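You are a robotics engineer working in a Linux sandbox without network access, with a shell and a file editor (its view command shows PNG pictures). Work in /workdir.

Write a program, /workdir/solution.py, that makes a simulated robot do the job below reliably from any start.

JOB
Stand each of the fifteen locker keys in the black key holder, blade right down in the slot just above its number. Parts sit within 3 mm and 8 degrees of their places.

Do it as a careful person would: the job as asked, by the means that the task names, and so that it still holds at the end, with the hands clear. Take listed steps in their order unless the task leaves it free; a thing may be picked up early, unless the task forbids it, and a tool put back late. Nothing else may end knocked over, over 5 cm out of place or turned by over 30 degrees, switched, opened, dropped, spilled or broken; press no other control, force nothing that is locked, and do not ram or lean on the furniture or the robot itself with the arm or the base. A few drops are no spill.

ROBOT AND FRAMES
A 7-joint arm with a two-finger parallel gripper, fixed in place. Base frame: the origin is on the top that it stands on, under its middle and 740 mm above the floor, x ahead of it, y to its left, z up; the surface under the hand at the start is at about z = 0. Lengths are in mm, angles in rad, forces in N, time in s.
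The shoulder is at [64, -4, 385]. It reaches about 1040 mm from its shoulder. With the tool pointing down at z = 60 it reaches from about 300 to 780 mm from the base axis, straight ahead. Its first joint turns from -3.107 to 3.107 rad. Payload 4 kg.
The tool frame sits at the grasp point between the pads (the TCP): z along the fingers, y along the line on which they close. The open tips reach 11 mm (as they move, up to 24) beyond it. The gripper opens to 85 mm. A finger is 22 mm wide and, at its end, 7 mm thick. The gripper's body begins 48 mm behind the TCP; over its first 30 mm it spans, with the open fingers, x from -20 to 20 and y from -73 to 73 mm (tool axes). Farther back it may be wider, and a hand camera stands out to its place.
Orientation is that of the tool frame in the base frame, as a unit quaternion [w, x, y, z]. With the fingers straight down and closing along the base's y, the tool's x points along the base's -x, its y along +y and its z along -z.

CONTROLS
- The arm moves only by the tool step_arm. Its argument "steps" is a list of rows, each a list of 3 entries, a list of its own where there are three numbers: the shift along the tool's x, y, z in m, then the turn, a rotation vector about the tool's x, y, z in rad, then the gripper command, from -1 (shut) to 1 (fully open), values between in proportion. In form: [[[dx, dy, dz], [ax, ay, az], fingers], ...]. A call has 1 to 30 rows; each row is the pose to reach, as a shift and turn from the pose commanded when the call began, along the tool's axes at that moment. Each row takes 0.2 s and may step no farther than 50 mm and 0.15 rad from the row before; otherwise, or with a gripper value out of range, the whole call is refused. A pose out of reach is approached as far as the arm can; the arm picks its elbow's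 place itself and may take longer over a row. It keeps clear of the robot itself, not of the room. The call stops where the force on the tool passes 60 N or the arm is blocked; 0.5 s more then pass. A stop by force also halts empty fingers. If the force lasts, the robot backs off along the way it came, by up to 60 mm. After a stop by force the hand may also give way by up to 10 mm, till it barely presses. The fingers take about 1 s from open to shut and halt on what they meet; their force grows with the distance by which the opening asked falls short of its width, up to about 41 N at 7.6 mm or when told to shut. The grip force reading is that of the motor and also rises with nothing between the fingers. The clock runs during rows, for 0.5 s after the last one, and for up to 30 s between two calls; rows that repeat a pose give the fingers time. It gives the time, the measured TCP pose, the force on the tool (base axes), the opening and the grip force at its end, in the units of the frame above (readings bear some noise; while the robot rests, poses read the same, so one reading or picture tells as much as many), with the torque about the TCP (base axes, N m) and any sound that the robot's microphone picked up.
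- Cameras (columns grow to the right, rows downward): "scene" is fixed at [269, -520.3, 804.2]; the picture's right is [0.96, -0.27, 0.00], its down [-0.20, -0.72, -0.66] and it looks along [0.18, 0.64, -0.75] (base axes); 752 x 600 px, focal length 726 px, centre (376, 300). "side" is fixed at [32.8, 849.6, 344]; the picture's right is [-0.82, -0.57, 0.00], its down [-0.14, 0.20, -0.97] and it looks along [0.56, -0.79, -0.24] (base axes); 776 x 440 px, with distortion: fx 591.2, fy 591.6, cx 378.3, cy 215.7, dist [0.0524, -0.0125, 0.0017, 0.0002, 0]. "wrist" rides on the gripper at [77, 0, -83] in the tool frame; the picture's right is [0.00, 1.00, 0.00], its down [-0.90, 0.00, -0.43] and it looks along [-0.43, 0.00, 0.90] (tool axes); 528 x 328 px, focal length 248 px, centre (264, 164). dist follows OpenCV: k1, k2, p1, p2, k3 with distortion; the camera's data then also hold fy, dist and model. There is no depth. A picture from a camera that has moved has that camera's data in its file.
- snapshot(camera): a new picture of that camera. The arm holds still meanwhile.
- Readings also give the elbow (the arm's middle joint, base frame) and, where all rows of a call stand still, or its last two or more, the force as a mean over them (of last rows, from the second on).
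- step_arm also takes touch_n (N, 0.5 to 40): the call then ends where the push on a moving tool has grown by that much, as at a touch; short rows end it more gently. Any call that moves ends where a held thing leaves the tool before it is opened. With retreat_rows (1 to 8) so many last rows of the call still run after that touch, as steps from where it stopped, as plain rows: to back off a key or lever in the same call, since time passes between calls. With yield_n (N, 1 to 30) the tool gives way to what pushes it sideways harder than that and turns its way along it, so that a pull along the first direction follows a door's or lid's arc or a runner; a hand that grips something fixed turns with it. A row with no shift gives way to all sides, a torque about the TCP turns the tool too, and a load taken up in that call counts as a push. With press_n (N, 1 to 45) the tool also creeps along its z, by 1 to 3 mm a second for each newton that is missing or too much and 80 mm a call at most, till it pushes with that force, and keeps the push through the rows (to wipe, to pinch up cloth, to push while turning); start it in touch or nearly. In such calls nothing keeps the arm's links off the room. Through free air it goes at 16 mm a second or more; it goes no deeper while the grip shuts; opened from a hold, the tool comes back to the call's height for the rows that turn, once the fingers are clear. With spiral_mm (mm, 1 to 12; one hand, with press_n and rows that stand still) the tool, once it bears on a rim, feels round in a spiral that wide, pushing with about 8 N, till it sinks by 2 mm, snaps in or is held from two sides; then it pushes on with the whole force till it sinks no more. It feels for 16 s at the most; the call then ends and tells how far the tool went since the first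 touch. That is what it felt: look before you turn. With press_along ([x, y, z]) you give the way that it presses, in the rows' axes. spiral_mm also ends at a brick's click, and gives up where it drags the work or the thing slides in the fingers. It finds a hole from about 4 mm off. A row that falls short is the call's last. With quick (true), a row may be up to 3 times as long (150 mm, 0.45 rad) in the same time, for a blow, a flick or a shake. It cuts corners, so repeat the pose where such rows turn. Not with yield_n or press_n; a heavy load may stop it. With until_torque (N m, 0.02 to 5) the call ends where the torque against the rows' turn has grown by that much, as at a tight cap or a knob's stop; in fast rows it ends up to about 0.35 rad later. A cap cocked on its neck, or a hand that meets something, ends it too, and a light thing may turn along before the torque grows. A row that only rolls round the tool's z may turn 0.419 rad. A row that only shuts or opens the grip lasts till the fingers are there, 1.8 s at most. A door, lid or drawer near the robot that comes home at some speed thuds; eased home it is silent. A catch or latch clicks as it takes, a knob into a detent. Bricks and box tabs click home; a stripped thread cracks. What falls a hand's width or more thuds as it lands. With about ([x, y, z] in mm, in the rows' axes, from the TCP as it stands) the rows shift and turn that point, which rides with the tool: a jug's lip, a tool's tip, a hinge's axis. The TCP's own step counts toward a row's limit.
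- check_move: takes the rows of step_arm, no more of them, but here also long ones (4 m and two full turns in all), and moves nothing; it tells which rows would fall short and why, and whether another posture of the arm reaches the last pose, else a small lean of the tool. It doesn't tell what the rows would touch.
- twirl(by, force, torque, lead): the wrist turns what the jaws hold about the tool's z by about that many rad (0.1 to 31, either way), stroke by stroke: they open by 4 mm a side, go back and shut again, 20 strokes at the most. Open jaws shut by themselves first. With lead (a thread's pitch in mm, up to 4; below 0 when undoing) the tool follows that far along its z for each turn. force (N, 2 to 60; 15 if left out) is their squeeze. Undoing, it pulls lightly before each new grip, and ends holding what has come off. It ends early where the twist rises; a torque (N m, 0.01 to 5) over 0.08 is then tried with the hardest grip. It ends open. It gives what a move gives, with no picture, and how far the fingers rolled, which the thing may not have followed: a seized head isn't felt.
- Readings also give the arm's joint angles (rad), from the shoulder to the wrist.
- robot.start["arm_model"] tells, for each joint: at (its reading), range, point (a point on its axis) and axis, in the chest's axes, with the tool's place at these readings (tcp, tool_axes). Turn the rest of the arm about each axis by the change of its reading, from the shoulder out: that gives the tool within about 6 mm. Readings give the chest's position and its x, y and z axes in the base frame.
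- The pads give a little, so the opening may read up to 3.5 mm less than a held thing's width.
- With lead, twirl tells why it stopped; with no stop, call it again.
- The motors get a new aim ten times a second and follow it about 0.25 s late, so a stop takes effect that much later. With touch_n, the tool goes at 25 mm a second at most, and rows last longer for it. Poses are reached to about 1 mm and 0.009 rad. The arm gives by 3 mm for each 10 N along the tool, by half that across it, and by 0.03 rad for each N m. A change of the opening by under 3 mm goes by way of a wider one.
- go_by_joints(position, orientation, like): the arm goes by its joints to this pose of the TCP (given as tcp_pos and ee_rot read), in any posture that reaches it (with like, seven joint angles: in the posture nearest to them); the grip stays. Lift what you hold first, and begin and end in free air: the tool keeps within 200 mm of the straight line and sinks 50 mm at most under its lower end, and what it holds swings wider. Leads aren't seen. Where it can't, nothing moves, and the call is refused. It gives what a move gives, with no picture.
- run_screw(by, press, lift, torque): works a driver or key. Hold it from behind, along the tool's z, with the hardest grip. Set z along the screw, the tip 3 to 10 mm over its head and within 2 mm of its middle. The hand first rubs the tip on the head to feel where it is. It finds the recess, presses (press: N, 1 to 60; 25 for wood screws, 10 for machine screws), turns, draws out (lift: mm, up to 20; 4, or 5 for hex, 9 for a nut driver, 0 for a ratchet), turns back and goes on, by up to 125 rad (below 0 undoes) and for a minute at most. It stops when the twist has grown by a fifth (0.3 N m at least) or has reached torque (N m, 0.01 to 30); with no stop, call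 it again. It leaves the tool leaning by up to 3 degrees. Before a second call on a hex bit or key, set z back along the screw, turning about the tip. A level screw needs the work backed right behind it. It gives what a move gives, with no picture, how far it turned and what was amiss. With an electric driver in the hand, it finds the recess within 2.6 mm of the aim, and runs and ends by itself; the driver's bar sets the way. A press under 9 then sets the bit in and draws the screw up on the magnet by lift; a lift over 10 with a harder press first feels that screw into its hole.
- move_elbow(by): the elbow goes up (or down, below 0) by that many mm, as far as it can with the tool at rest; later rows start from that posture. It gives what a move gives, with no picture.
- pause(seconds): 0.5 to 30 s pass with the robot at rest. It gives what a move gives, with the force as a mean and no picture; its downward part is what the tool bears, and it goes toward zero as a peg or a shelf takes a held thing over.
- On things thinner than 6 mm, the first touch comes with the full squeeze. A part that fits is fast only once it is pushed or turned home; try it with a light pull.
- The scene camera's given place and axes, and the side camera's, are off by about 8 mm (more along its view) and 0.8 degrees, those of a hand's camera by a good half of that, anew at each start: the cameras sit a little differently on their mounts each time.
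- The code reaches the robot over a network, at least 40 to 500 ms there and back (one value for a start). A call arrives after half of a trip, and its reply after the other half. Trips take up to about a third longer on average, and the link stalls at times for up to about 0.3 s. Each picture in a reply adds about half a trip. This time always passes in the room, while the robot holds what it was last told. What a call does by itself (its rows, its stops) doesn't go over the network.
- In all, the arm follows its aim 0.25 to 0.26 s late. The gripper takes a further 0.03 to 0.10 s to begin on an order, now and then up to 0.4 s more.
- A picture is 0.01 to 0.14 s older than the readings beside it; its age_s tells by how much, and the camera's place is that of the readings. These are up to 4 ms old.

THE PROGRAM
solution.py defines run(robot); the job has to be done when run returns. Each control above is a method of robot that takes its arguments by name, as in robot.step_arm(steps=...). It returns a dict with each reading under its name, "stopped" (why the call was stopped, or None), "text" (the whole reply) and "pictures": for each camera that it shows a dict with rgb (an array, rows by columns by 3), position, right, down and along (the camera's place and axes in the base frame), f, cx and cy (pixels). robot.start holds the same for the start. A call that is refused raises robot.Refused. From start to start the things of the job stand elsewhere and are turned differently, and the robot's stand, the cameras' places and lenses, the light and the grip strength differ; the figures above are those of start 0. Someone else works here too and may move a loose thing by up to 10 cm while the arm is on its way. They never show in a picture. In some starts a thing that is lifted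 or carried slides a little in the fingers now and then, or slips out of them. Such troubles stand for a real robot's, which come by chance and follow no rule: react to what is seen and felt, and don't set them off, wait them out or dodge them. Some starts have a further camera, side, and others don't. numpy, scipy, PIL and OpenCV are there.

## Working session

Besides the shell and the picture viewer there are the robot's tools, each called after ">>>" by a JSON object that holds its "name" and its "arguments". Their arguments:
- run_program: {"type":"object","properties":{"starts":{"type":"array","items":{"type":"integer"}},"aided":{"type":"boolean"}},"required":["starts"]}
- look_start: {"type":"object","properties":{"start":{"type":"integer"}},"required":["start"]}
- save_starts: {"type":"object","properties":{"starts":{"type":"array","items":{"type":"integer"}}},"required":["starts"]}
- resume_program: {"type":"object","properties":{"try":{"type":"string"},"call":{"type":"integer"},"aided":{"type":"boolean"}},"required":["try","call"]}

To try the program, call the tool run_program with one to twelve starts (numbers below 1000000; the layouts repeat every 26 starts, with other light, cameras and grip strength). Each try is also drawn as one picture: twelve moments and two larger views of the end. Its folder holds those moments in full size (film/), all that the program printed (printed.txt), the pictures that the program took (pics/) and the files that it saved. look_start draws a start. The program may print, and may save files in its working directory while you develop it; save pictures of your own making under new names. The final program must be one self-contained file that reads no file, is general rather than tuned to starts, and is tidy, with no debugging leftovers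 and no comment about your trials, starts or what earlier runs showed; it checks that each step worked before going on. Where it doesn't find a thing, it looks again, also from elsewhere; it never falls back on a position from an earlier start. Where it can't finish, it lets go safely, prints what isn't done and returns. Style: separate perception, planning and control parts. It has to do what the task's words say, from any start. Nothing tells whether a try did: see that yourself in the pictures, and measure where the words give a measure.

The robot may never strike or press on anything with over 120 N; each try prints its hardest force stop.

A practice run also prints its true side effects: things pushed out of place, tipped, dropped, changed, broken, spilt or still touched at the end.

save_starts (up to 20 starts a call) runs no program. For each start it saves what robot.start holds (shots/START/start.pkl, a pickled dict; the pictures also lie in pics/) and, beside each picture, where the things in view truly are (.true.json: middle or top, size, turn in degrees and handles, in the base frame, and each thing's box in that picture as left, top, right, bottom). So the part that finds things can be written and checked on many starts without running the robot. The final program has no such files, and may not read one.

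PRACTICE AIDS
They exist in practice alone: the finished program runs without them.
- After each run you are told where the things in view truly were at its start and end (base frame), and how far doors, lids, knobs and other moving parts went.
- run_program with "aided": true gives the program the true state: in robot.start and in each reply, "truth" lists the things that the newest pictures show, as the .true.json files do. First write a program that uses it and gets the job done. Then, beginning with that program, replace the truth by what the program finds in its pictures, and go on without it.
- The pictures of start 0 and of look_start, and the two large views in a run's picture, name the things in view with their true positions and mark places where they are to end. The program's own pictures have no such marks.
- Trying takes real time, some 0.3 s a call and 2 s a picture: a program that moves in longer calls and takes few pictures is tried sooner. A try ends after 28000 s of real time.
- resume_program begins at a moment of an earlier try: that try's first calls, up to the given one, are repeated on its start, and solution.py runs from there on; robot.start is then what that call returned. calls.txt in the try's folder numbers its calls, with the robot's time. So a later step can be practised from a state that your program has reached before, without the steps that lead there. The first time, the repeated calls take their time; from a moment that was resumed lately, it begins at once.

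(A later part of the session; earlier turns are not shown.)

```bash
cd /workdir && ls && wc -l src/*.py && cat build.sh && cat src/a_base.py
```

```text
build.sh
c.pkl
c1.pkl
c2.pkl
c3.pkl
cal.py
cal0.pkl
cases.py
cp.py
cp2.py
dev.py
ed.py
ev.sh
holders.pkl
hv.py
kin.py
lay.py
o1
o2
pics
rep.sh
runs
shots
simplan.py
solution.py
src
src_v1
src_v2
start0
t.py
util.py
  232 src/a_base.py
  458 src/b_see.py
  515 src/c_plan.py
   21 src/chaos.py
  429 src/d_control.py
   22 src/p1.py
   20 src/p2.py
   27 src/p3.py
   62 src/z_debug.py
 1786 total
#!/bin/sh
cd /workdir
cat src/a_base.py src/b_see.py src/c_plan.py src/d_control.py > solution.py
[ "$1" = final ] || cat src/z_debug.py $1 >> solution.py
python3 -c "import solution" && rm -rf __pycache__
"""Stands fifteen numbered locker keys in their slots of the key holder.

A lying key is pinched across its head with the hand leaning over it, so that a quarter turn about
the line of the jaws stands it blade down. A key that cannot be taken that way is first laid on a
free patch of the bench. Lengths are in mm; poses are 4 x 4 matrices in the base frame.
"""
from contextlib import suppress
from dataclasses import dataclass, field
from functools import cached_property
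from itertools import product

import cv2
import numpy as np
from numpy.linalg import inv, norm
from scipy.ndimage import map_coordinates
from scipy.optimize import least_squares
from scipy.spatial.transform import Rotation

# ======================================================================================
# Shapes
# ======================================================================================

NUMBERS = range(1, 16)
COLOURS = range(3)  # yellow, blue and red: one for each row of five

# Key frame: from the middle of the head, x and y to the right and top of its number, z out of it.
HEAD = np.array([14.0, 15.0, 6.0])  # half sizes
HEAD_ROUNDING = 3.0
BLADE = np.array([4.0, 12.0, 1.3])  # half sizes
BLADE_MIDDLE = -HEAD[1] - BLADE[1]
BLADE_LENGTH = 2 * BLADE[1]

# Holder frame: from the mouth of the middle slot, x and y to the right and top of its numbers.
SLOT_PITCH = (52.0, 56.0)
HOLDER_HEIGHT = 32.0
HOLDER_BODY = ((-135, -97, -HOLDER_HEIGHT), (135, 80, 0))
HOLDER_LUGS = ((-158, -28, -HOLDER_HEIGHT), (158, 8, 7 - HOLDER_HEIGHT))
LABEL = np.array([14.5, 10.0, 0.0])  # half sizes
LABEL_OFFSET = np.array([0.0, -21.6, 0.0])

# The robot's stand in the base frame: foot, plate, the arm's column and the mast.
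STAND = (((-112, -112, 0), (112, 112, 50)), ((-116, -137, 48), (116, 218, 85)),
         ((8, -52, 80), (112, 52, 440)), ((-98, 128, 80), (-22, 204, 1400)))
# The holder is screwed to the bench, so the room is known from it: two walls and the sign boards.
WALLS = (((-2000, 385, -99), (2000, 900, 2000)), ((-1000, -2000, -99), (-510, 900, 2000)),
         ((430, 165, -99), (2000, 400, 260)))
NEXT_WORKPLACE = (((405, -175, -99), (520, 165, 12)), ((515, -175, -99), (2000, 165, 50)))
WORKPLACE = ((-400, -310), (330, 260))
SWEEP = ((0, -10), (0, -250), (280, -200), (280, 100), (0, 220), (-280, 150), (-280, -150))

CORNERS = np.array(list(product((-1.0, 1.0), repeat=3)))


def shift(x=0.0, y=0.0, z=0.0):
    pose = np.eye(4)
    pose[:3, 3] = x, y, z
    return pose


def make_pose(position, rotation):
    pose = shift(*position)
    pose[:3, :3] = rotation
    return pose


def turn(axis, degrees):
    return make_pose((0, 0, 0), Rotation.from_euler(axis, degrees, degrees=True).as_matrix())


def nudge(values):
    """Pose from a shift and a rotation vector in degrees."""
    return make_pose(values[:3], cv2.Rodrigues(np.radians(values[3:6]))[0])


def carry(pose, points):
    """Points of a frame, or of each of a stack of frames, in the frame above."""
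    moved = np.asarray(points) @ np.swapaxes(pose[..., :3, :3], -1, -2)
    return moved + (pose[:3, 3] if pose.ndim == 2 else pose[..., None, :3, 3])


def offset(one, other):
    """The values of the nudge that leads from one pose to another."""
    step = inv(one) @ other
    return np.concatenate([step[:3, 3], Rotation.from_matrix(step[:3, :3]).as_rotvec(degrees=True)])


def gap(one, other):
    """Distance and angle in degrees between two poses."""
    return tuple(norm(offset(one, other).reshape(2, 3), axis=1))


def unit(vectors):
    return vectors / np.maximum(norm(vectors, axis=-1, keepdims=True), 1e-9)


def apart(place, others):
    """Whether a place is more than a key's head away from some others, seen from above."""
    return all(norm(place[:2] - other[:2]) > 32 for other in others)


def box(frame, low, high):
    """A box as its middle's pose and its half sizes."""
    low, high = np.array(low, float), np.array(high, float)
    return frame @ shift(*(low + high) / 2), np.abs(high - low) / 2


def box_corners(pose, half):
    return carry(pose, CORNERS * half)


def box_distance(points, pose, half):
    outside = np.abs((points - pose[:3, 3]) @ pose[:3, :3]) - half
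    return norm(np.maximum(outside, 0), axis=-1) + np.minimum(outside.max(-1), 0)


def room_at(points, boxes):
    return np.min([box_distance(points, *part) for part in boxes], 0)


def plane_grid(half_x, half_y, step):
    """Points of the plane z = 0, in the order of a picture's pixels."""
    columns, rows = round(half_x / step), round(half_y / step)
    x, y = np.meshgrid(np.arange(-columns, columns + 1), np.arange(rows, -rows - 1, -1))
    return np.stack([x, y, 0 * x], -1) * step


def colour_of(number):
    return (number - 1) // 5


def numbers_of(colour):
    return [number for number in NUMBERS if colour_of(number) == colour]


def slot_of(number):
    """The mouth of a number's slot in the holder frame."""
    row, column = divmod(number - 1, 5)
    return np.array([(column - 2) * SLOT_PITCH[0], (1 - row) * SLOT_PITCH[1], 0.0])


def seat_of(holder, number, backward=False):
    """The pose of a key that stands right down in its slot."""
    upright = turn("z", 180 * backward) @ turn("x", 90)
    return holder @ shift(*slot_of(number)) @ shift(z=HEAD[1]) @ upright


def key_boxes(pose):
    return [(pose, HEAD), (pose @ shift(y=BLADE_MIDDLE), BLADE)]


def turned_towards(pose, eye):
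    """A key's pose with its z on the side of an eye; both faces bear the number."""
    return pose if (eye - pose[:3, 3]) @ pose[:3, 2] > 0 else pose @ turn("y", 180)


def tip_reach(opening):
    """How far the finger tips, which swing on links, lie beyond the TCP."""
    return np.sqrt(57.0 ** 2 - (opening / 2 - 6) ** 2) - 32.8


def finger_boxes(opening):
    """Pad, its backing and the knuckle of both fingers, in the tool frame."""
    inner, tip = opening / 2, tip_reach(opening)
    parts = ((11, 7.5, 38, 0), (9, 13.5, 42, 6), (14, 31, 56, 44))
    return [box(np.eye(4), (-wide, side * inner, tip - root), (wide, side * (inner + thick), tip - end))
            for side in (-1, 1) for wide, thick, root, end in parts]


@dataclass
class Thing:
    """Something coloured on the bench or the holder that has not been read as a key."""
    colour: int
    place: np.ndarray


@dataclass
class World:
    """What is known of the bench: the poses of loose and of standing keys by number, and other things."""
    holder: np.ndarray
    mount: np.ndarray
    loose: dict = field(default_factory=dict)
    standing: dict = field(default_factory=dict)
    things: list = field(default_factory=list)

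    @property
    def bench(self):
        return self.holder[2, 3] - HOLDER_HEIGHT

    def explains(self, thing, tolerance):
        return any(colour_of(number) == thing.colour and norm(pose[:2, 3] - thing.place[:2]) < tolerance
                   for number, pose in self.loose.items())

    def next_door(self, place):
        return carry(inv(self.holder), place)[0] > NEXT_WORKPLACE[0][0][0] - 10

    def lies_flat(self, pose):
        return pose[2, 2] > 0.99 and abs(pose[2, 3] - self.bench - HEAD[2]) < 2

    def laid_flat(self, pose):
        return shift(*pose[:2, 3], self.bench + HEAD[2]) @ turn("z", np.degrees(np.arctan2(pose[1, 0], pose[0, 0])))

    def enter(self, number, pose):
        """Notes where a key has turned up, which may be in its own slot."""
        self.things = [thing for thing in self.things if thing.colour != colour_of(number) or apart(thing.place, [pose[:3, 3]])]
        seat = seat_of(self.holder, number)
        if norm(pose[:3, 3] - seat[:3, 3]) < 3 and pose[2, 1] > 0.99:
            self.standing[number] = seat
        else:
            self.loose[number] = self.laid_flat(pose) if self.lies_flat(pose) else pose

    def heads(self):
        return [(pose, HEAD) for pose in self.standing.values()]

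    def on_holder(self, colour):
        """The labels and the standing heads of a colour."""
        labels = [(self.holder @ shift(*slot_of(number) + LABEL_OFFSET), LABEL) for number in numbers_of(colour)]
        return labels + [(self.standing[number], HEAD) for number in numbers_of(colour) if number in self.standing]

    def holder_boxes(self):
        return [box(self.holder, *HOLDER_BODY)] + self.heads()

    def fixtures(self):
        return [box(np.eye(4), *part) for part in STAND] + [box(self.holder, *wall) for wall in WALLS]

    def obstacles(self, without=None):
        boxes = self.fixtures() + self.heads()
        boxes += [box(self.holder @ shift(z=-1.5), *part) for part in (HOLDER_BODY, HOLDER_LUGS)]
        boxes += [part for number, pose in self.loose.items() if number != without for part in key_boxes(pose)]
        boxes += [box(shift(*thing.place), (-15, -15, -7), (15, 15, 33)) for thing in self.things]
        begin = carry(inv(self.holder), self.loose[without][:3, 3])[0] + 55 if without in self.loose else 0
        return boxes + [box(self.holder, (max(low[0], begin), *low[1:]), (max(high[0], begin), *high[1:]))
                        for low, high in NEXT_WORKPLACE]
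```

```bash
cd /workdir && cat src/c_plan.py
```

```text
# ======================================================================================
# Planning
# ======================================================================================

HOVER = 55.0  # height over a grasp from which the hand goes straight down
ENTRY = 66.0  # height over its seat at which a key clears the standing ones
AIM = BLADE_LENGTH + 7  # height over its seat at which a key is lined up
PAD_GAP = 1.3  # between the pads' lowest corner and what a key lies on
JAW_SLACK = 12.0  # opening beyond the width of a grasp
RELEASE = 2 * HEAD[0] + 9  # opening that frees a key between its neighbours
STANDING_LEANS = (28, 32, 36, 40, 44)
SEEK = ((0, 0), (0, 0), (0, 1.4), (0, -1.4), (1.8, 0), (-1.8, 0))  # along and across a slot, for a blade that misses it


class Arm:
    """Kinematics of the arm, for whole stacks of postures at once."""

    SWIVELS = np.radians([0, 12, -12, 25, -25, 40, -40, 55, -55, 72, -72])

    def __init__(self, start):
        model = start["arm_model"]
        chest = make_pose(start["chest position"], np.transpose(start["chest axes"]))
        self.limits = np.array(model["range"]).T
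        self.axes = unit(np.array(model["axis"]) @ chest[:3, :3].T)
        self.points = carry(chest, model["point"])
        self.tool = chest @ make_pose(model["tcp"], np.transpose(model["tool_axes"]))
        self.tool, self.points, self.axes = self.forward(-np.array(model["at"]))
        self.shoulder = np.array([*self.points[0, :2], self.points[1, 2]])
        self.upper, self.fore, self.hand = np.diff([*self.points[1::2, 2], self.tool[2, 3]])

    def forward(self, joints):
        """The tool's pose, and a point and the axis of each joint."""
        pose = np.broadcast_to(np.eye(4), joints.shape[:-1] + (4, 4))
        points, axes = [], []
        for point, axis, angle in zip(self.points, self.axes, np.moveaxis(joints, -1, 0)):
            points.append(pose[..., :3, :3] @ point + pose[..., :3, 3])
            axes.append(pose[..., :3, :3] @ axis)
            screw = np.zeros((4, 4))
            screw[:3, :3], screw[:3, 3] = np.cross(np.eye(3), axis), np.cross(point, axis)
            angle = np.asarray(angle)[..., None, None]
            pose = pose @ (np.eye(4) + np.sin(angle) * screw + (1 - np.cos(angle)) * (screw @ screw))
        return pose @ self.tool, np.stack(points, -2), np.stack(axes, -2)

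    def settle(self, joints, targets, rounds=3):
        """Draws postures onto their target poses. Returns them and which of them arrived."""
        for remaining in range(rounds, -1, -1):
            tools, points, axes = self.forward(joints)
            twist = np.cross(tools[:, :3, :3], targets[:, :3, :3], axis=1).sum(2) / 2
            error = np.concatenate([(targets - tools)[:, :3, 3] / 300, twist], 1)
            if not remaining:
                return joints, norm(error, axis=1) < 0.004
            effects = np.concatenate([np.cross(axes, tools[:, None, :3, 3] - points) / 300, axes], 2)
            damped = effects.transpose(0, 2, 1) @ effects + 1e-3 * np.eye(6)
            joints = joints + (effects @ np.linalg.solve(damped, error[..., None]))[..., 0].clip(-0.4, 0.4)

    def place(self, joints, positions):
        """Draws the tool to some positions with the wrist's joints kept as they are."""
        joints = joints.copy()
        for _ in range(6):
            tools, points, axes = self.forward(joints)
            effects = np.cross(axes, tools[:, None, :3, 3] - points)[:, :4]
            damped = effects.transpose(0, 2, 1) @ effects + 900 * np.eye(3)
            steps = effects @ np.linalg.solve(damped, (positions - tools[:, :3, 3])[..., None])
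            joints[:, :4] += steps[..., 0].clip(-0.3, 0.3)
        return joints

    def postures(self, targets):
        """For each target pose, one posture per place of the elbow and bend of the wrist, and its cost."""
        swivels = np.tile(np.repeat(self.SWIVELS, 2), len(targets))
        bends = np.resize([1.0, -1.0], len(swivels))
        each = np.repeat(targets, 2 * len(self.SWIVELS), axis=0)
        wrist = each[:, :3, 3] - self.hand * each[:, :3, 2] - self.shoulder
        span = norm(wrist, axis=1, keepdims=True)
        line = wrist / span
        up = unit((0, 0, 1) - line * line[:, 2:])
        out = np.cos(swivels)[:, None] * up + np.sin(swivels)[:, None] * np.cross(line, up)
        rise = np.arccos(np.clip((self.upper ** 2 + span ** 2 - self.fore ** 2) / (2 * self.upper * span), -1, 1))
        upper = np.cos(rise) * line + np.sin(rise) * out
        fore = unit(wrist - self.upper * upper)
        ahead = np.where((upper * wrist)[:, :2].sum(1) < 0, -1, 1)
        joints = np.zeros((len(each), 7))
        joints[:, 0] = np.arctan2(ahead * upper[:, 1], ahead * upper[:, 0])
        joints[:, 1] = ahead * np.arccos(upper[:, 2].clip(-1, 1))
        frame = Rotation.from_euler("ZY", joints[:, :2])
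        fore = frame.apply(fore, inverse=True)
        joints[:, 2], joints[:, 3] = -np.arctan2(fore[:, 1], fore[:, 0]), np.arccos(fore[:, 2].clip(-1, 1))
        frame = frame * Rotation.from_euler("ZY", joints[:, 2:4] * (-1, 1))
        rest = frame.inv().as_matrix() @ each[:, :3, :3] @ self.tool[:3, :3].T
        joints[:, 4] = -np.arctan2(bends * rest[:, 1, 2], bends * rest[:, 0, 2])
        joints[:, 5] = bends * np.arccos(rest[:, 2, 2].clip(-1, 1))
        joints[:, 6] = -np.arctan2(bends * rest[:, 2, 1], -bends * rest[:, 2, 0])
        valid = self.leeway(joints).min(1) > 0.05
        joints[valid], valid[valid.copy()] = self.settle(joints[valid], each[valid])
        leeway = self.leeway(joints)
        cost = (0.7 * swivels ** 2 + 6 * np.maximum(0.4 - leeway, 0).sum(1)
                + 4 * np.maximum(0.45 - np.abs(joints[:, 5]), 0))
        cost[~valid | (leeway.min(1) < 0.1) | (joints[:, 3] < 0.25)] = np.inf
        return joints.reshape(len(targets), -1, 7), cost.reshape(len(targets), -1)

    def leeway(self, joints):
        return np.minimum(joints - self.limits[0], self.limits[1] - joints)


def travel(one, other):
    """The cost of going from one posture to another."""
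    steps = np.abs(one - other)
    return 0.5 * steps.max(-1) + 0.1 * steps.sum(-1)


def carrying(one, other):
    """The same with a key in the hand, when the wrist cannot bend over to its other side."""
    return np.where(one[..., 5] * other[..., 5] > 0, 1.5 * travel(one, other), np.inf)


def surface_points(pose, half, spacing):
    lines = [np.linspace(-1, 1, int(np.ceil(2 * size / spacing)) + 1) for size in half]
    points = np.array(list(product(*lines)))
    return carry(pose, points[np.abs(points).max(1) == 1] * half)


@dataclass
class Grasp:
    """The tool's pose in a key's frame, the width between the jaws, and the pose in which a key
    that is to lie flat is let go, in the frame of that key."""
    tool: np.ndarray
    width: float
    cost: float
    release: np.ndarray = field(default_factory=lambda: np.eye(4))


def pinch(spin, lean, middle, width, cost):
    """A grasp with the pads' lowest corner just over the bench and their end `middle` off centre."""
    end = shift(y=middle, z=PAD_GAP + 11 * abs(np.sin(np.radians(lean))) - HEAD[2])
    down = turn("x", 180 - lean) @ turn("z", -90)
    return Grasp(turn("z", spin) @ end @ down @ shift(z=-tip_reach(width)), width, cost)


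def centred(held, grasp):
    """A key's pose in the tool frame once the jaws have drawn it square and to their middle."""
    offset = held[:3, 3] - inv(grasp.tool)[:3, 3]
    return shift(offset[0], 0, offset[2]) @ inv(grasp.tool)


def standing_grasps():
    """Grasps that leave the blade and the foot of the head free to go into the holder."""
    return [pinch(0, lean, 11 * np.cos(np.radians(lean)) - 10.5, 2 * HEAD[0], abs(lean - 36) / 25)
            for lean in STANDING_LEANS]


def shifting_grasps():
    """Grasps that will do to lay a key elsewhere: across its head, or from its top to a shoulder."""
    grasps = []
    for lean in range(-64, 41, 8):
        tilt, cost = np.radians(abs(lean)), (lean / 45) ** 2
        grasps += [pinch(spin, lean, -9 * np.sign(lean) * np.cos(tilt) * min(tilt / 0.6, 1), 2 * HEAD[0], cost)
                   for spin in (0, 180)]
        corner = BLADE[0] + 2 + (HEAD[2] + BLADE[2] - PAD_GAP) * np.tan(tilt)
        beside_blade = np.copysign(corner + 11 * np.cos(tilt), -lean)
        grasps += [pinch(spin, lean, beside_blade, 2 * HEAD[1], cost + 1.5) for spin in (90, -90)]
    return grasps


def tipping_grasps():
    """Grasps from above for a key that stands on an edge; it is let go aslant, so that it falls flat."""
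    ways = [(spin, 0, 2 * HEAD[2], 1, 0) for spin in range(0, 360, 15)]
    for aside in (-5, 0, 5):
        ways += [(spin, 90, 2 * HEAD[0], 1, aside) for spin in (0, 180)]
        ways += [(spin, 90, 2 * HEAD[1], BLADE[0] + 2, aside) for spin in (90, 270)]
    grasps = []
    for (spin, twist, width, end, aside), side in product(ways, (0, 180)):
        tool = turn("z", spin) @ turn("x", 90) @ turn("z", twist + side) @ shift(aside, 0, -end - tip_reach(width))
        aslant = turn("z", spin) @ turn("x", 52) @ turn("z", -spin)
        lowest = min(box_corners(*part)[:, 2].min() for part in key_boxes(aslant))
        grasps.append(Grasp(tool, width, 2 + twist / 90, shift(z=1 - HEAD[2] - lowest) @ aslant))
    return grasps


def above(tool, distance):
    """A pose from which the hand comes down to another with no motion along the line of its jaws."""
    return shift(*distance * unit((0, 0, 1) - tool[2, 1] * tool[:3, 1])) @ tool


@dataclass
class Transfer:
    """How to take a key and where to bring it, with the postures for hovering over both places."""
    grasp: Grasp
    source: np.ndarray
    take_joints: np.ndarray
    goal: np.ndarray
    goal_joints: np.ndarray
    into_holder: bool
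    cost: float


def cheapest(transfers):
    feasible = [transfer for transfer in transfers if np.isfinite(transfer.cost)]
    return min(feasible, key=lambda transfer: transfer.cost, default=None)


@dataclass
class Drag:
    """A stroke of the shut finger tips on top of a key: the hovering posture, the first touch and the way."""
    joints: np.ndarray
    touch: np.ndarray
    way: np.ndarray


def inspection_pose(holder, seat):
    """Where a held key is looked at over its slot: with no label of its colour behind it."""
    backward = seat[:3, 2] @ holder[:3, 1] > 0
    return shift(z=AIM + 5 * backward) @ seat @ shift(z=-41 * backward)


def sights(distances, slants, bearings=range(0, 360, 30)):
    """Ways for the wrist camera to see a place, the first distance and slant being the best."""
    return [(distance, bearing, slant, abs(distance - distances[0]) / 60 + abs(slant - slants[0]) / 15)
            for distance, slant in product(distances, slants) for bearing in (bearings if slant else (0,))]


CLOSE_SIGHTS = sights((190, 230, 270), (0, 15, 30, 42))
WIDE_SIGHTS = sights((280, 320, 240), (0, 15, 30, 42))


class Planner:
    """Chooses views, grasps and routes that the arm can reach without touching anything."""

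    LINK_RADIUS = 58.0

    def __init__(self, arm, world):
        self.arm, self.world = arm, world

    def rank(self, number):
        """Keys that lie askew go first, then row by row, beginning with those that crowd the holder."""
        pose = self.world.loose.get(number)
        if pose is None or not self.world.lies_flat(pose):
            return -1, 0
        return colour_of(number), room_at(pose[:3, 3], self.world.holder_boxes())

    def hand_balls(self, opening, held=None):
        """Centres and radii of balls that wrap the hand and a held key, in the tool frame."""
        def block(low, high):
            return surface_points(*box(np.eye(4), low, high), 16)

        knuckle = opening / 2 + 40
        groups = [(surface_points(*part, 7), 0) for part in finger_boxes(opening)]
        groups += [(block((-16, -knuckle, -56), (16, knuckle, -40)), 3), (block((-18, -70, -88), (18, 70, -58)), 4),
                   (block((-51, -17, -120), (-32, 17, -84)), 5), (block((40, -44, -160), (76, 44, -143)), 8),
                   (carry(self.world.mount, [(0, 0, -15)]), 24), ([(0, 0, -z) for z in range(115, 240, 20)], 47)]
        if held is not None:
            groups += [(surface_points(*part, 8), 0) for part in key_boxes(held)]
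        return (np.concatenate([points for points, _ in groups]),
                np.concatenate([np.full(len(points), radius) for points, radius in groups]))

    def hand_clearance(self, tools, opening, obstacles, held=None, enough=25.0):
        """For each tool pose, the room round the hand, and the height of its lowest point over the bench."""
        centres, radii = self.hand_balls(opening, held)
        centres = carry(tools, centres)
        undersides = centres[..., 2] - radii
        room = np.full(undersides.shape, enough)
        for pose, half in obstacles:
            near = box_distance(tools[:, :3, 3] - 110 * tools[:, :3, 2], pose, half) < 200 + enough
            near = near[:, None] & (undersides < box_corners(pose, half)[:, 2].max() + enough)
            room[near] = np.minimum(room[near], box_distance(centres[near], pose, half) - radii[near.nonzero()[1]])
        return room.min(1), undersides.min(1) - self.world.bench

    def arm_clearance(self, joints):
        """For each posture, the room round the arm's links."""
        tools, points, _ = self.arm.forward(joints)
        shoulder, elbow, wrist = (points[:, index, None] for index in (1, 3, 5))
        shares = np.linspace(0, 1, 6)[:, None]
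        upper = shoulder + shares * (elbow - shoulder)
        hand = wrist + shares * (tools[:, None, :3, 3] - wrist)
        links = np.concatenate([upper[:, 3:], elbow + shares * (wrist - elbow), hand[:, 1:2]], 1)
        room = [box_distance(links, *fixture).min(1) for fixture in self.world.fixtures()]
        room.append(links[..., 2].min(1) - 85)
        room.append(norm(upper[:, :, None] - hand[:, None], axis=-1).min((1, 2)) - 100)
        return np.min(room, 0) - self.LINK_RADIUS

    def reach(self, strokes, opening, obstacles, least=2.0):
        """Postures for the first pose of each stroke, a short run of tool poses, and the cost of the run."""
        strokes = np.asarray(strokes)
        joints, first_cost = self.arm.postures(strokes[:, 0])
        cost = np.where(np.isfinite(first_cost), 0.0, np.inf)
        for index in range(strokes.shape[1] - 1, -1, -1):
            alive = np.flatnonzero(np.isfinite(cost).any(1))
            if not len(alive):
                break
            room, height = self.hand_clearance(strokes[alive, index], opening, obstacles)
            postures, extra = self.arm.postures(strokes[alive, index]) if index else (joints[alive], first_cost[alive])
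            extra += np.where((room < least) | (height < 0.5), np.inf, 0.2 * np.maximum(9 - room, 0))[:, None]
            extra[np.abs(postures - joints[alive]).max(2) > 0.7] = np.inf
            usable = np.isfinite(extra + cost[alive])
            room = self.arm_clearance(postures[usable])
            extra[usable] += np.where(room < 8, np.inf, 0.02 * np.maximum(40 - room, 0))
            cost[alive] += extra
        return joints, cost / np.sqrt(strokes.shape[1])

    def view(self, now, target, sights, spins=range(0, 360, 30)):
        """A posture that shows a target to the wrist camera, or None.

        A sight is the camera's distance, its bearing from the target in the holder frame, its slant
        from the vertical and a cost; a spin is the turn of the picture against the holder's numbers.
        """
        at_target = make_pose(target, self.world.holder[:3, :3])
        options = list(product(sights, spins))
        tools = np.array([at_target @ turn("z", bearing) @ turn("y", slant) @ turn("z", spin - bearing)
                          @ shift(z=distance) @ turn("x", 180 - 9) @ inv(self.world.mount)
                          for (distance, bearing, slant, _), spin in options])
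        joints, cost = self.reach(tools[:, None], 70, self.world.obstacles(), least=15)
        cost += np.array([sight[3] for sight, _ in options])[:, None] + travel(joints, now)
        cost[tools[:, 2, 3] < self.world.bench + 70] = np.inf
        best = np.unravel_index(cost.argmin(), cost.shape)
        return joints[best] if np.isfinite(cost[best]) else None

    def take(self, poses, grasps, obstacles):
        """Hovering postures and costs for pairs of a key's pose and a grasp of one width."""
        strokes = [[above(pose @ grasp.tool, HOVER), pose @ grasp.tool] for pose, grasp in zip(poses, grasps)]
        joints, cost = self.reach(strokes, grasps[0].width + JAW_SLACK, obstacles)
        return joints, cost + np.array([[grasp.cost] for grasp in grasps])

    def insert(self, number, grasps, obstacles):
        """For each grasp: the seats, the postures over them and the costs of putting a key in its slot."""
        seats = [seat_of(self.world.holder, number, backward) for backward in (False, True)]
        strokes = [[pose @ grasp.tool for pose in (shift(z=ENTRY) @ seat, inspection_pose(self.world.holder, seat), seat)]
                   for grasp in grasps for seat in seats]
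        joints, cost = self.reach(strokes, RELEASE, obstacles)
        cost[1::2] += 4
        return np.repeat(seats, cost.shape[1], 0), joints.reshape(len(grasps), -1, 7), cost.reshape(len(grasps), -1)

    def can_seat(self, now, seat, held):
        """Whether the arm can bring a key, as it sits in the fingers, from over its slot down to its seat."""
        tools = np.array([inspection_pose(self.world.holder, seat), seat]) @ inv(held)
        joints, arrived = self.arm.settle(np.array([now, now]), tools, 6)
        room = self.hand_clearance(tools, RELEASE, self.world.obstacles())[0]
        return arrived.all() and min(self.arm.leeway(joints).min(), self.arm_clearance(joints).min(), room.min()) > 0

    def can_take(self, number, pose, grasp):
        """Whether there is still room for the fingers round a key."""
        obstacles = self.world.obstacles(without=number)
        return self.hand_clearance((pose @ grasp.tool)[None], grasp.width + JAW_SLACK, obstacles)[0][0] > 0.5

    def takes(self, now, number, grasps):
        """The feasible ways to take a loose key, best first: each a grasp, the key's pose, postures and costs."""
        def comes_down_freely(face, grasp):
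            tools = np.array([above(face @ grasp.tool, height) for height in range(0, 50, 5)])
            return self.hand_clearance(tools, grasp.width + JAW_SLACK, key_boxes(face))[0].min() > 1

        pose, obstacles, takes = self.world.loose[number], self.world.obstacles(without=number), []
        faces = [face for face in (pose, pose @ turn("y", 180)) if face[2, 2] > -0.5]
        for face, width in product(faces, {grasp.width for grasp in grasps}):
            alike = [grasp for grasp in grasps if grasp.width == width and (face @ grasp.tool)[2, 2] < -0.4]
            if not alike:
                continue
            joints, costs = self.take([face] * len(alike), alike, obstacles)
            takes += [(grasp, face, postures, cost) for grasp, postures, cost in zip(alike, joints, costs + travel(joints, now))
                      if np.isfinite(cost).any() and (face[2, 2] > 0.99 or comes_down_freely(face, grasp))]
        return sorted(takes, key=lambda take: take[-1].min())

    def to_holder(self, now, number):
        """The transfer that stands a loose key in its slot in one grasp, or None."""
        transfers = []
        for grasp, source, take_joints, take_cost in self.takes(now, number, standing_grasps()):
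            seats, (seat_joints,), (seat_cost,) = self.insert(number, [grasp], self.world.obstacles(without=number))
            cost = take_cost[:, None] + seat_cost + carrying(take_joints[:, None], seat_joints)
            first, second = np.unravel_index(cost.argmin(), cost.shape)
            transfers.append(Transfer(grasp, source, take_joints[first], seats[second], seat_joints[second], True, cost.min()))
        return cheapest(transfers)

    def free_patches(self, near, obstacles, count=12):
        """Places on the bench with room round them, well within reach and not far from a given one."""
        (left, front), (right, back) = WORKPLACE
        places = carry(self.world.holder, [(x, y, HEAD[2] - HOLDER_HEIGHT)
                                           for x in range(left, right, 30) for y in range(front, back, 30)])
        room = room_at(places, obstacles)
        radius = norm((places - self.arm.shoulder)[:, :2], axis=1)
        cost = norm(places - near, axis=1) + 3 * np.maximum(np.abs(radius - 470) - 90, 0) - 5 * room.clip(0, 80)
        chosen = []
        for index in np.argsort(cost):
            if len(chosen) < count and room[index] > 50 and all(norm(places[index] - other) > 70 for other in chosen):
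                chosen.append(places[index])
        return chosen

    def lay(self, number, near, obstacles):
        """Flat poses from which a key can go to its slot, with the postures that take it and their costs."""
        grasps = standing_grasps()
        _, seat_joints, seat_cost = self.insert(number, grasps, obstacles)
        seat_cost = seat_cost + np.array([[grasp.cost] for grasp in grasps])
        way = seat_cost.min(1).argmin()
        poses = np.array([shift(*place) @ turn("z", spin)
                          for place in self.free_patches(near, obstacles) for spin in range(0, 360, 30)])
        joints, cost = self.take(poses, [grasps[way]] * len(poses), obstacles)
        cost += (seat_cost[way] + carrying(joints[:, :, None], seat_joints[way])).min(2)
        usable = np.isfinite(cost).any(1)
        return poses[usable], joints[usable], cost[usable]

    def to_bench(self, now, number):
        """The transfer that lays a loose key where it can be taken for its slot, or None."""
        takes = self.takes(now, number, shifting_grasps() + tipping_grasps())
        return self.lay_down(number, takes[:3]) or self.lay_down(number, takes[3:12])

    def put_down(self, now, number, grasp):
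        """The transfer that lays a key which is already in the hand on the bench, or None."""
        return self.lay_down(number, [(grasp, self.arm.forward(now)[0] @ inv(grasp.tool), now[None], np.zeros(1))])

    def lay_down(self, number, takes):
        """The best way to the bench from some ways of taking a key, or None."""
        if not takes:
            return None
        obstacles, transfers = self.world.obstacles(without=number), []
        poses, next_joints, next_cost = self.lay(number, takes[0][1][:3, 3], obstacles)
        for grasp, source, take_joints, take_cost in takes if len(poses) else ():
            goals = poses @ grasp.release
            joints, cost = self.take(goals, [grasp] * len(goals), obstacles)
            cost += (next_cost[:, None] + travel(joints[:, :, None], next_joints[:, None])).min(2) - grasp.cost
            cost = cost[..., None] + take_cost + carrying(joints[:, :, None], take_joints)
            place, second, first = np.unravel_index(cost.argmin(), cost.shape)
            transfers.append(Transfer(grasp, source, take_joints[first], goals[place], joints[place, second], False, cost.min()))
        return cheapest(transfers)

    def ways_out(self, pose, obstacles):
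        """Level shifts that lead a key to more room or better reach without running into anything, best first."""
        middle, underside = pose[:3, 3], box_corners(pose, HEAD)[:, 2].min()
        walls = [part for part in obstacles if box_corners(*part)[:, 2].max() > underside + 2]
        ways = np.array([length * (self.world.holder @ turn("z", heading))[:3, 0]
                         for heading in range(0, 360, 15) for length in (30, 55, 85, 120, 170)])
        room = room_at(np.linspace(middle, middle + ways, 25), walls)
        radius = norm((middle + ways - self.arm.shoulder)[:, :2], axis=1)
        falls = (middle[2] > self.world.holder[2, 3]) & (room_at(middle + ways, self.world.holder_boxes()[:1]) > 9)
        cost = (0.12 * norm(ways, axis=1) + ((radius - 490) / 45) ** 2 + 15 * falls
                - room[-1].clip(0, 60) - 0.15 * room_at(middle + ways, self.world.fixtures()).clip(0, 200))
        return [ways[index] for index in np.argsort(cost) if room[:, index].min() > min(room[0, index] - 1, 16)]

    def drag(self, now, number):
        """The stroke that draws out or tips over a key which the fingers cannot get round, or None."""
        pose, obstacles = self.world.loose[number], self.world.obstacles(without=number)
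        top = shift(*pose[:2, 3], box_corners(pose, HEAD - HEAD_ROUNDING)[:, 2].max() + HEAD_ROUNDING)
        slants = [(0, 0)] + list(product((14, 28, 42), range(0, 360, 45)))
        options = [(lean, turn("z", bearing) @ turn("y", lean) @ turn("z", spin) @ turn("x", 180))
                   for (lean, bearing), spin in product(slants, range(0, 360, 30))]
        touches = [top @ shift(z=np.abs(tilt[2, :2]) @ (11, 7.5)) @ tilt @ shift(z=-tip_reach(0)) for _, tilt in options]
        for way in self.ways_out(pose, obstacles)[:12]:
            strokes = [[shift(z=HOVER) @ touch] + [shift(*share * way) @ touch for share in (1, 0.65, 0.3, 0)] for touch in touches]
            joints, cost = self.reach(strokes, 0, obstacles, least=0.5)
            cost += travel(joints, now) + np.array([[lean / 7] for lean, _ in options])
            best = np.unravel_index(cost.argmin(), cost.shape)
            if np.isfinite(cost[best]):
                return Drag(joints[best], touches[best[0]], way)
        return None

    def route(self, start, goal, opening, held=None):
        """Postures by which the arm gets from one posture to another in free air, or None."""
        obstacles = self.world.obstacles()

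        def spare(joints, tools):
            room, height = self.hand_clearance(tools, opening, obstacles, held)
            bend = np.ones(len(joints)) if held is None else joints[:, 5] * np.sign(goal[5]) - 0.25
            return np.stack([room - 18, height - 45, self.arm_clearance(joints) - 20,
                             100 * self.arm.leeway(joints).min(1) - 5, 100 * bend], 1)

        ends = np.array([start, goal])
        end_tools = self.arm.forward(ends)[0]
        end_spare = np.minimum(spare(ends, end_tools) - 3, 0)

        def is_free(one, other):
            """Whether a leg is free, be it run evenly in the joints or along a straight line."""
            joints = np.linspace(one, other, 3 + int(norm(other - one) / 0.05))
            curved = self.arm.forward(joints)[0]
            straight = curved.copy()
            straight[:, :3, 3] = np.linspace(curved[0, :3, 3], curved[-1, :3, 3], len(joints))
            for tools in (curved, straight):
                away = norm(tools[:, None, :3, 3] - end_tools[:, :3, 3], axis=-1)
                if (spare(joints, tools) < np.minimum(end_spare + 0.1 * away[..., None], 0).min(1)).any():
                    return False
            return True

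        for path in self.paths(start, goal):
            legs = self.in_legs(path, np.inf if held is None else 1.0)
            if all(map(is_free, [start, *legs], legs)):
                return legs
        return None

    def paths(self, start, goal):
        """Ever more roundabout chains of postures, first those that keep the tool low and on a direct way."""
        ends = self.arm.forward(np.array([start, goal]))[0][:, :3, 3]
        if self.strays(start, goal) < 1:
            yield np.array([start, goal])
        legs = 2 + int(np.abs(goal - start).max() / 1.3)
        few, many = np.arange(1, legs) / legs, np.linspace(0.05, 0.95, legs + 1)
        for lift, shares, outward in product((0, 25, 50, 80, 130, 220), (few, many), (0, 70, 160)):
            joints = start + shares[:, None] * (goal - start)
            targets = self.arm.forward(joints)[0]
            away = unit((targets[:, :3, 3] - self.arm.shoulder) * (1, 1, 0)) * np.sin(np.pi * shares)[:, None]
            targets[:, :3, 3] = ends[0] + shares[:, None] * (ends[1] - ends[0]) + outward * away + (0, 0, lift)
            yield np.array([start, *self.arm.settle(joints, targets, 6)[0], goal])
            yield np.array([start, *self.arm.place(joints, targets[:, :3, 3]), goal])
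        random = np.random.default_rng(0)
        for spread in np.linspace(0.0, 1.0, 100):
            joints = np.array([start, (start + goal) / 2 + random.normal(0, spread, 7), goal])
            joints[:, 1] -= random.uniform(0, 0.5, 3)
            yield np.array([start, *joints, goal])

    def strays(self, start, goal):
        """How far a move by the joints takes the tool off the straight line, as a share of what is welcome."""
        places = self.arm.forward(np.linspace(start, goal, 15))[0][:, :3, 3]
        aside = norm(places - np.linspace(places[0], places[-1], 15), axis=1).max()
        return max(aside / 110, (places[[0, -1], 2].min() - places[:, 2].min()) / 35)

    def in_legs(self, path, longest):
        """The postures of a path after its first, with more between them where a leg is long or strays."""
        legs = []
        for start, goal in zip(path, path[1:]):
            short = np.abs(goal - start).max() < longest and self.strays(start, goal) < 1
            legs += [goal] if short else self.in_legs([start, (start + goal) / 2, goal], longest)
        return legs
```

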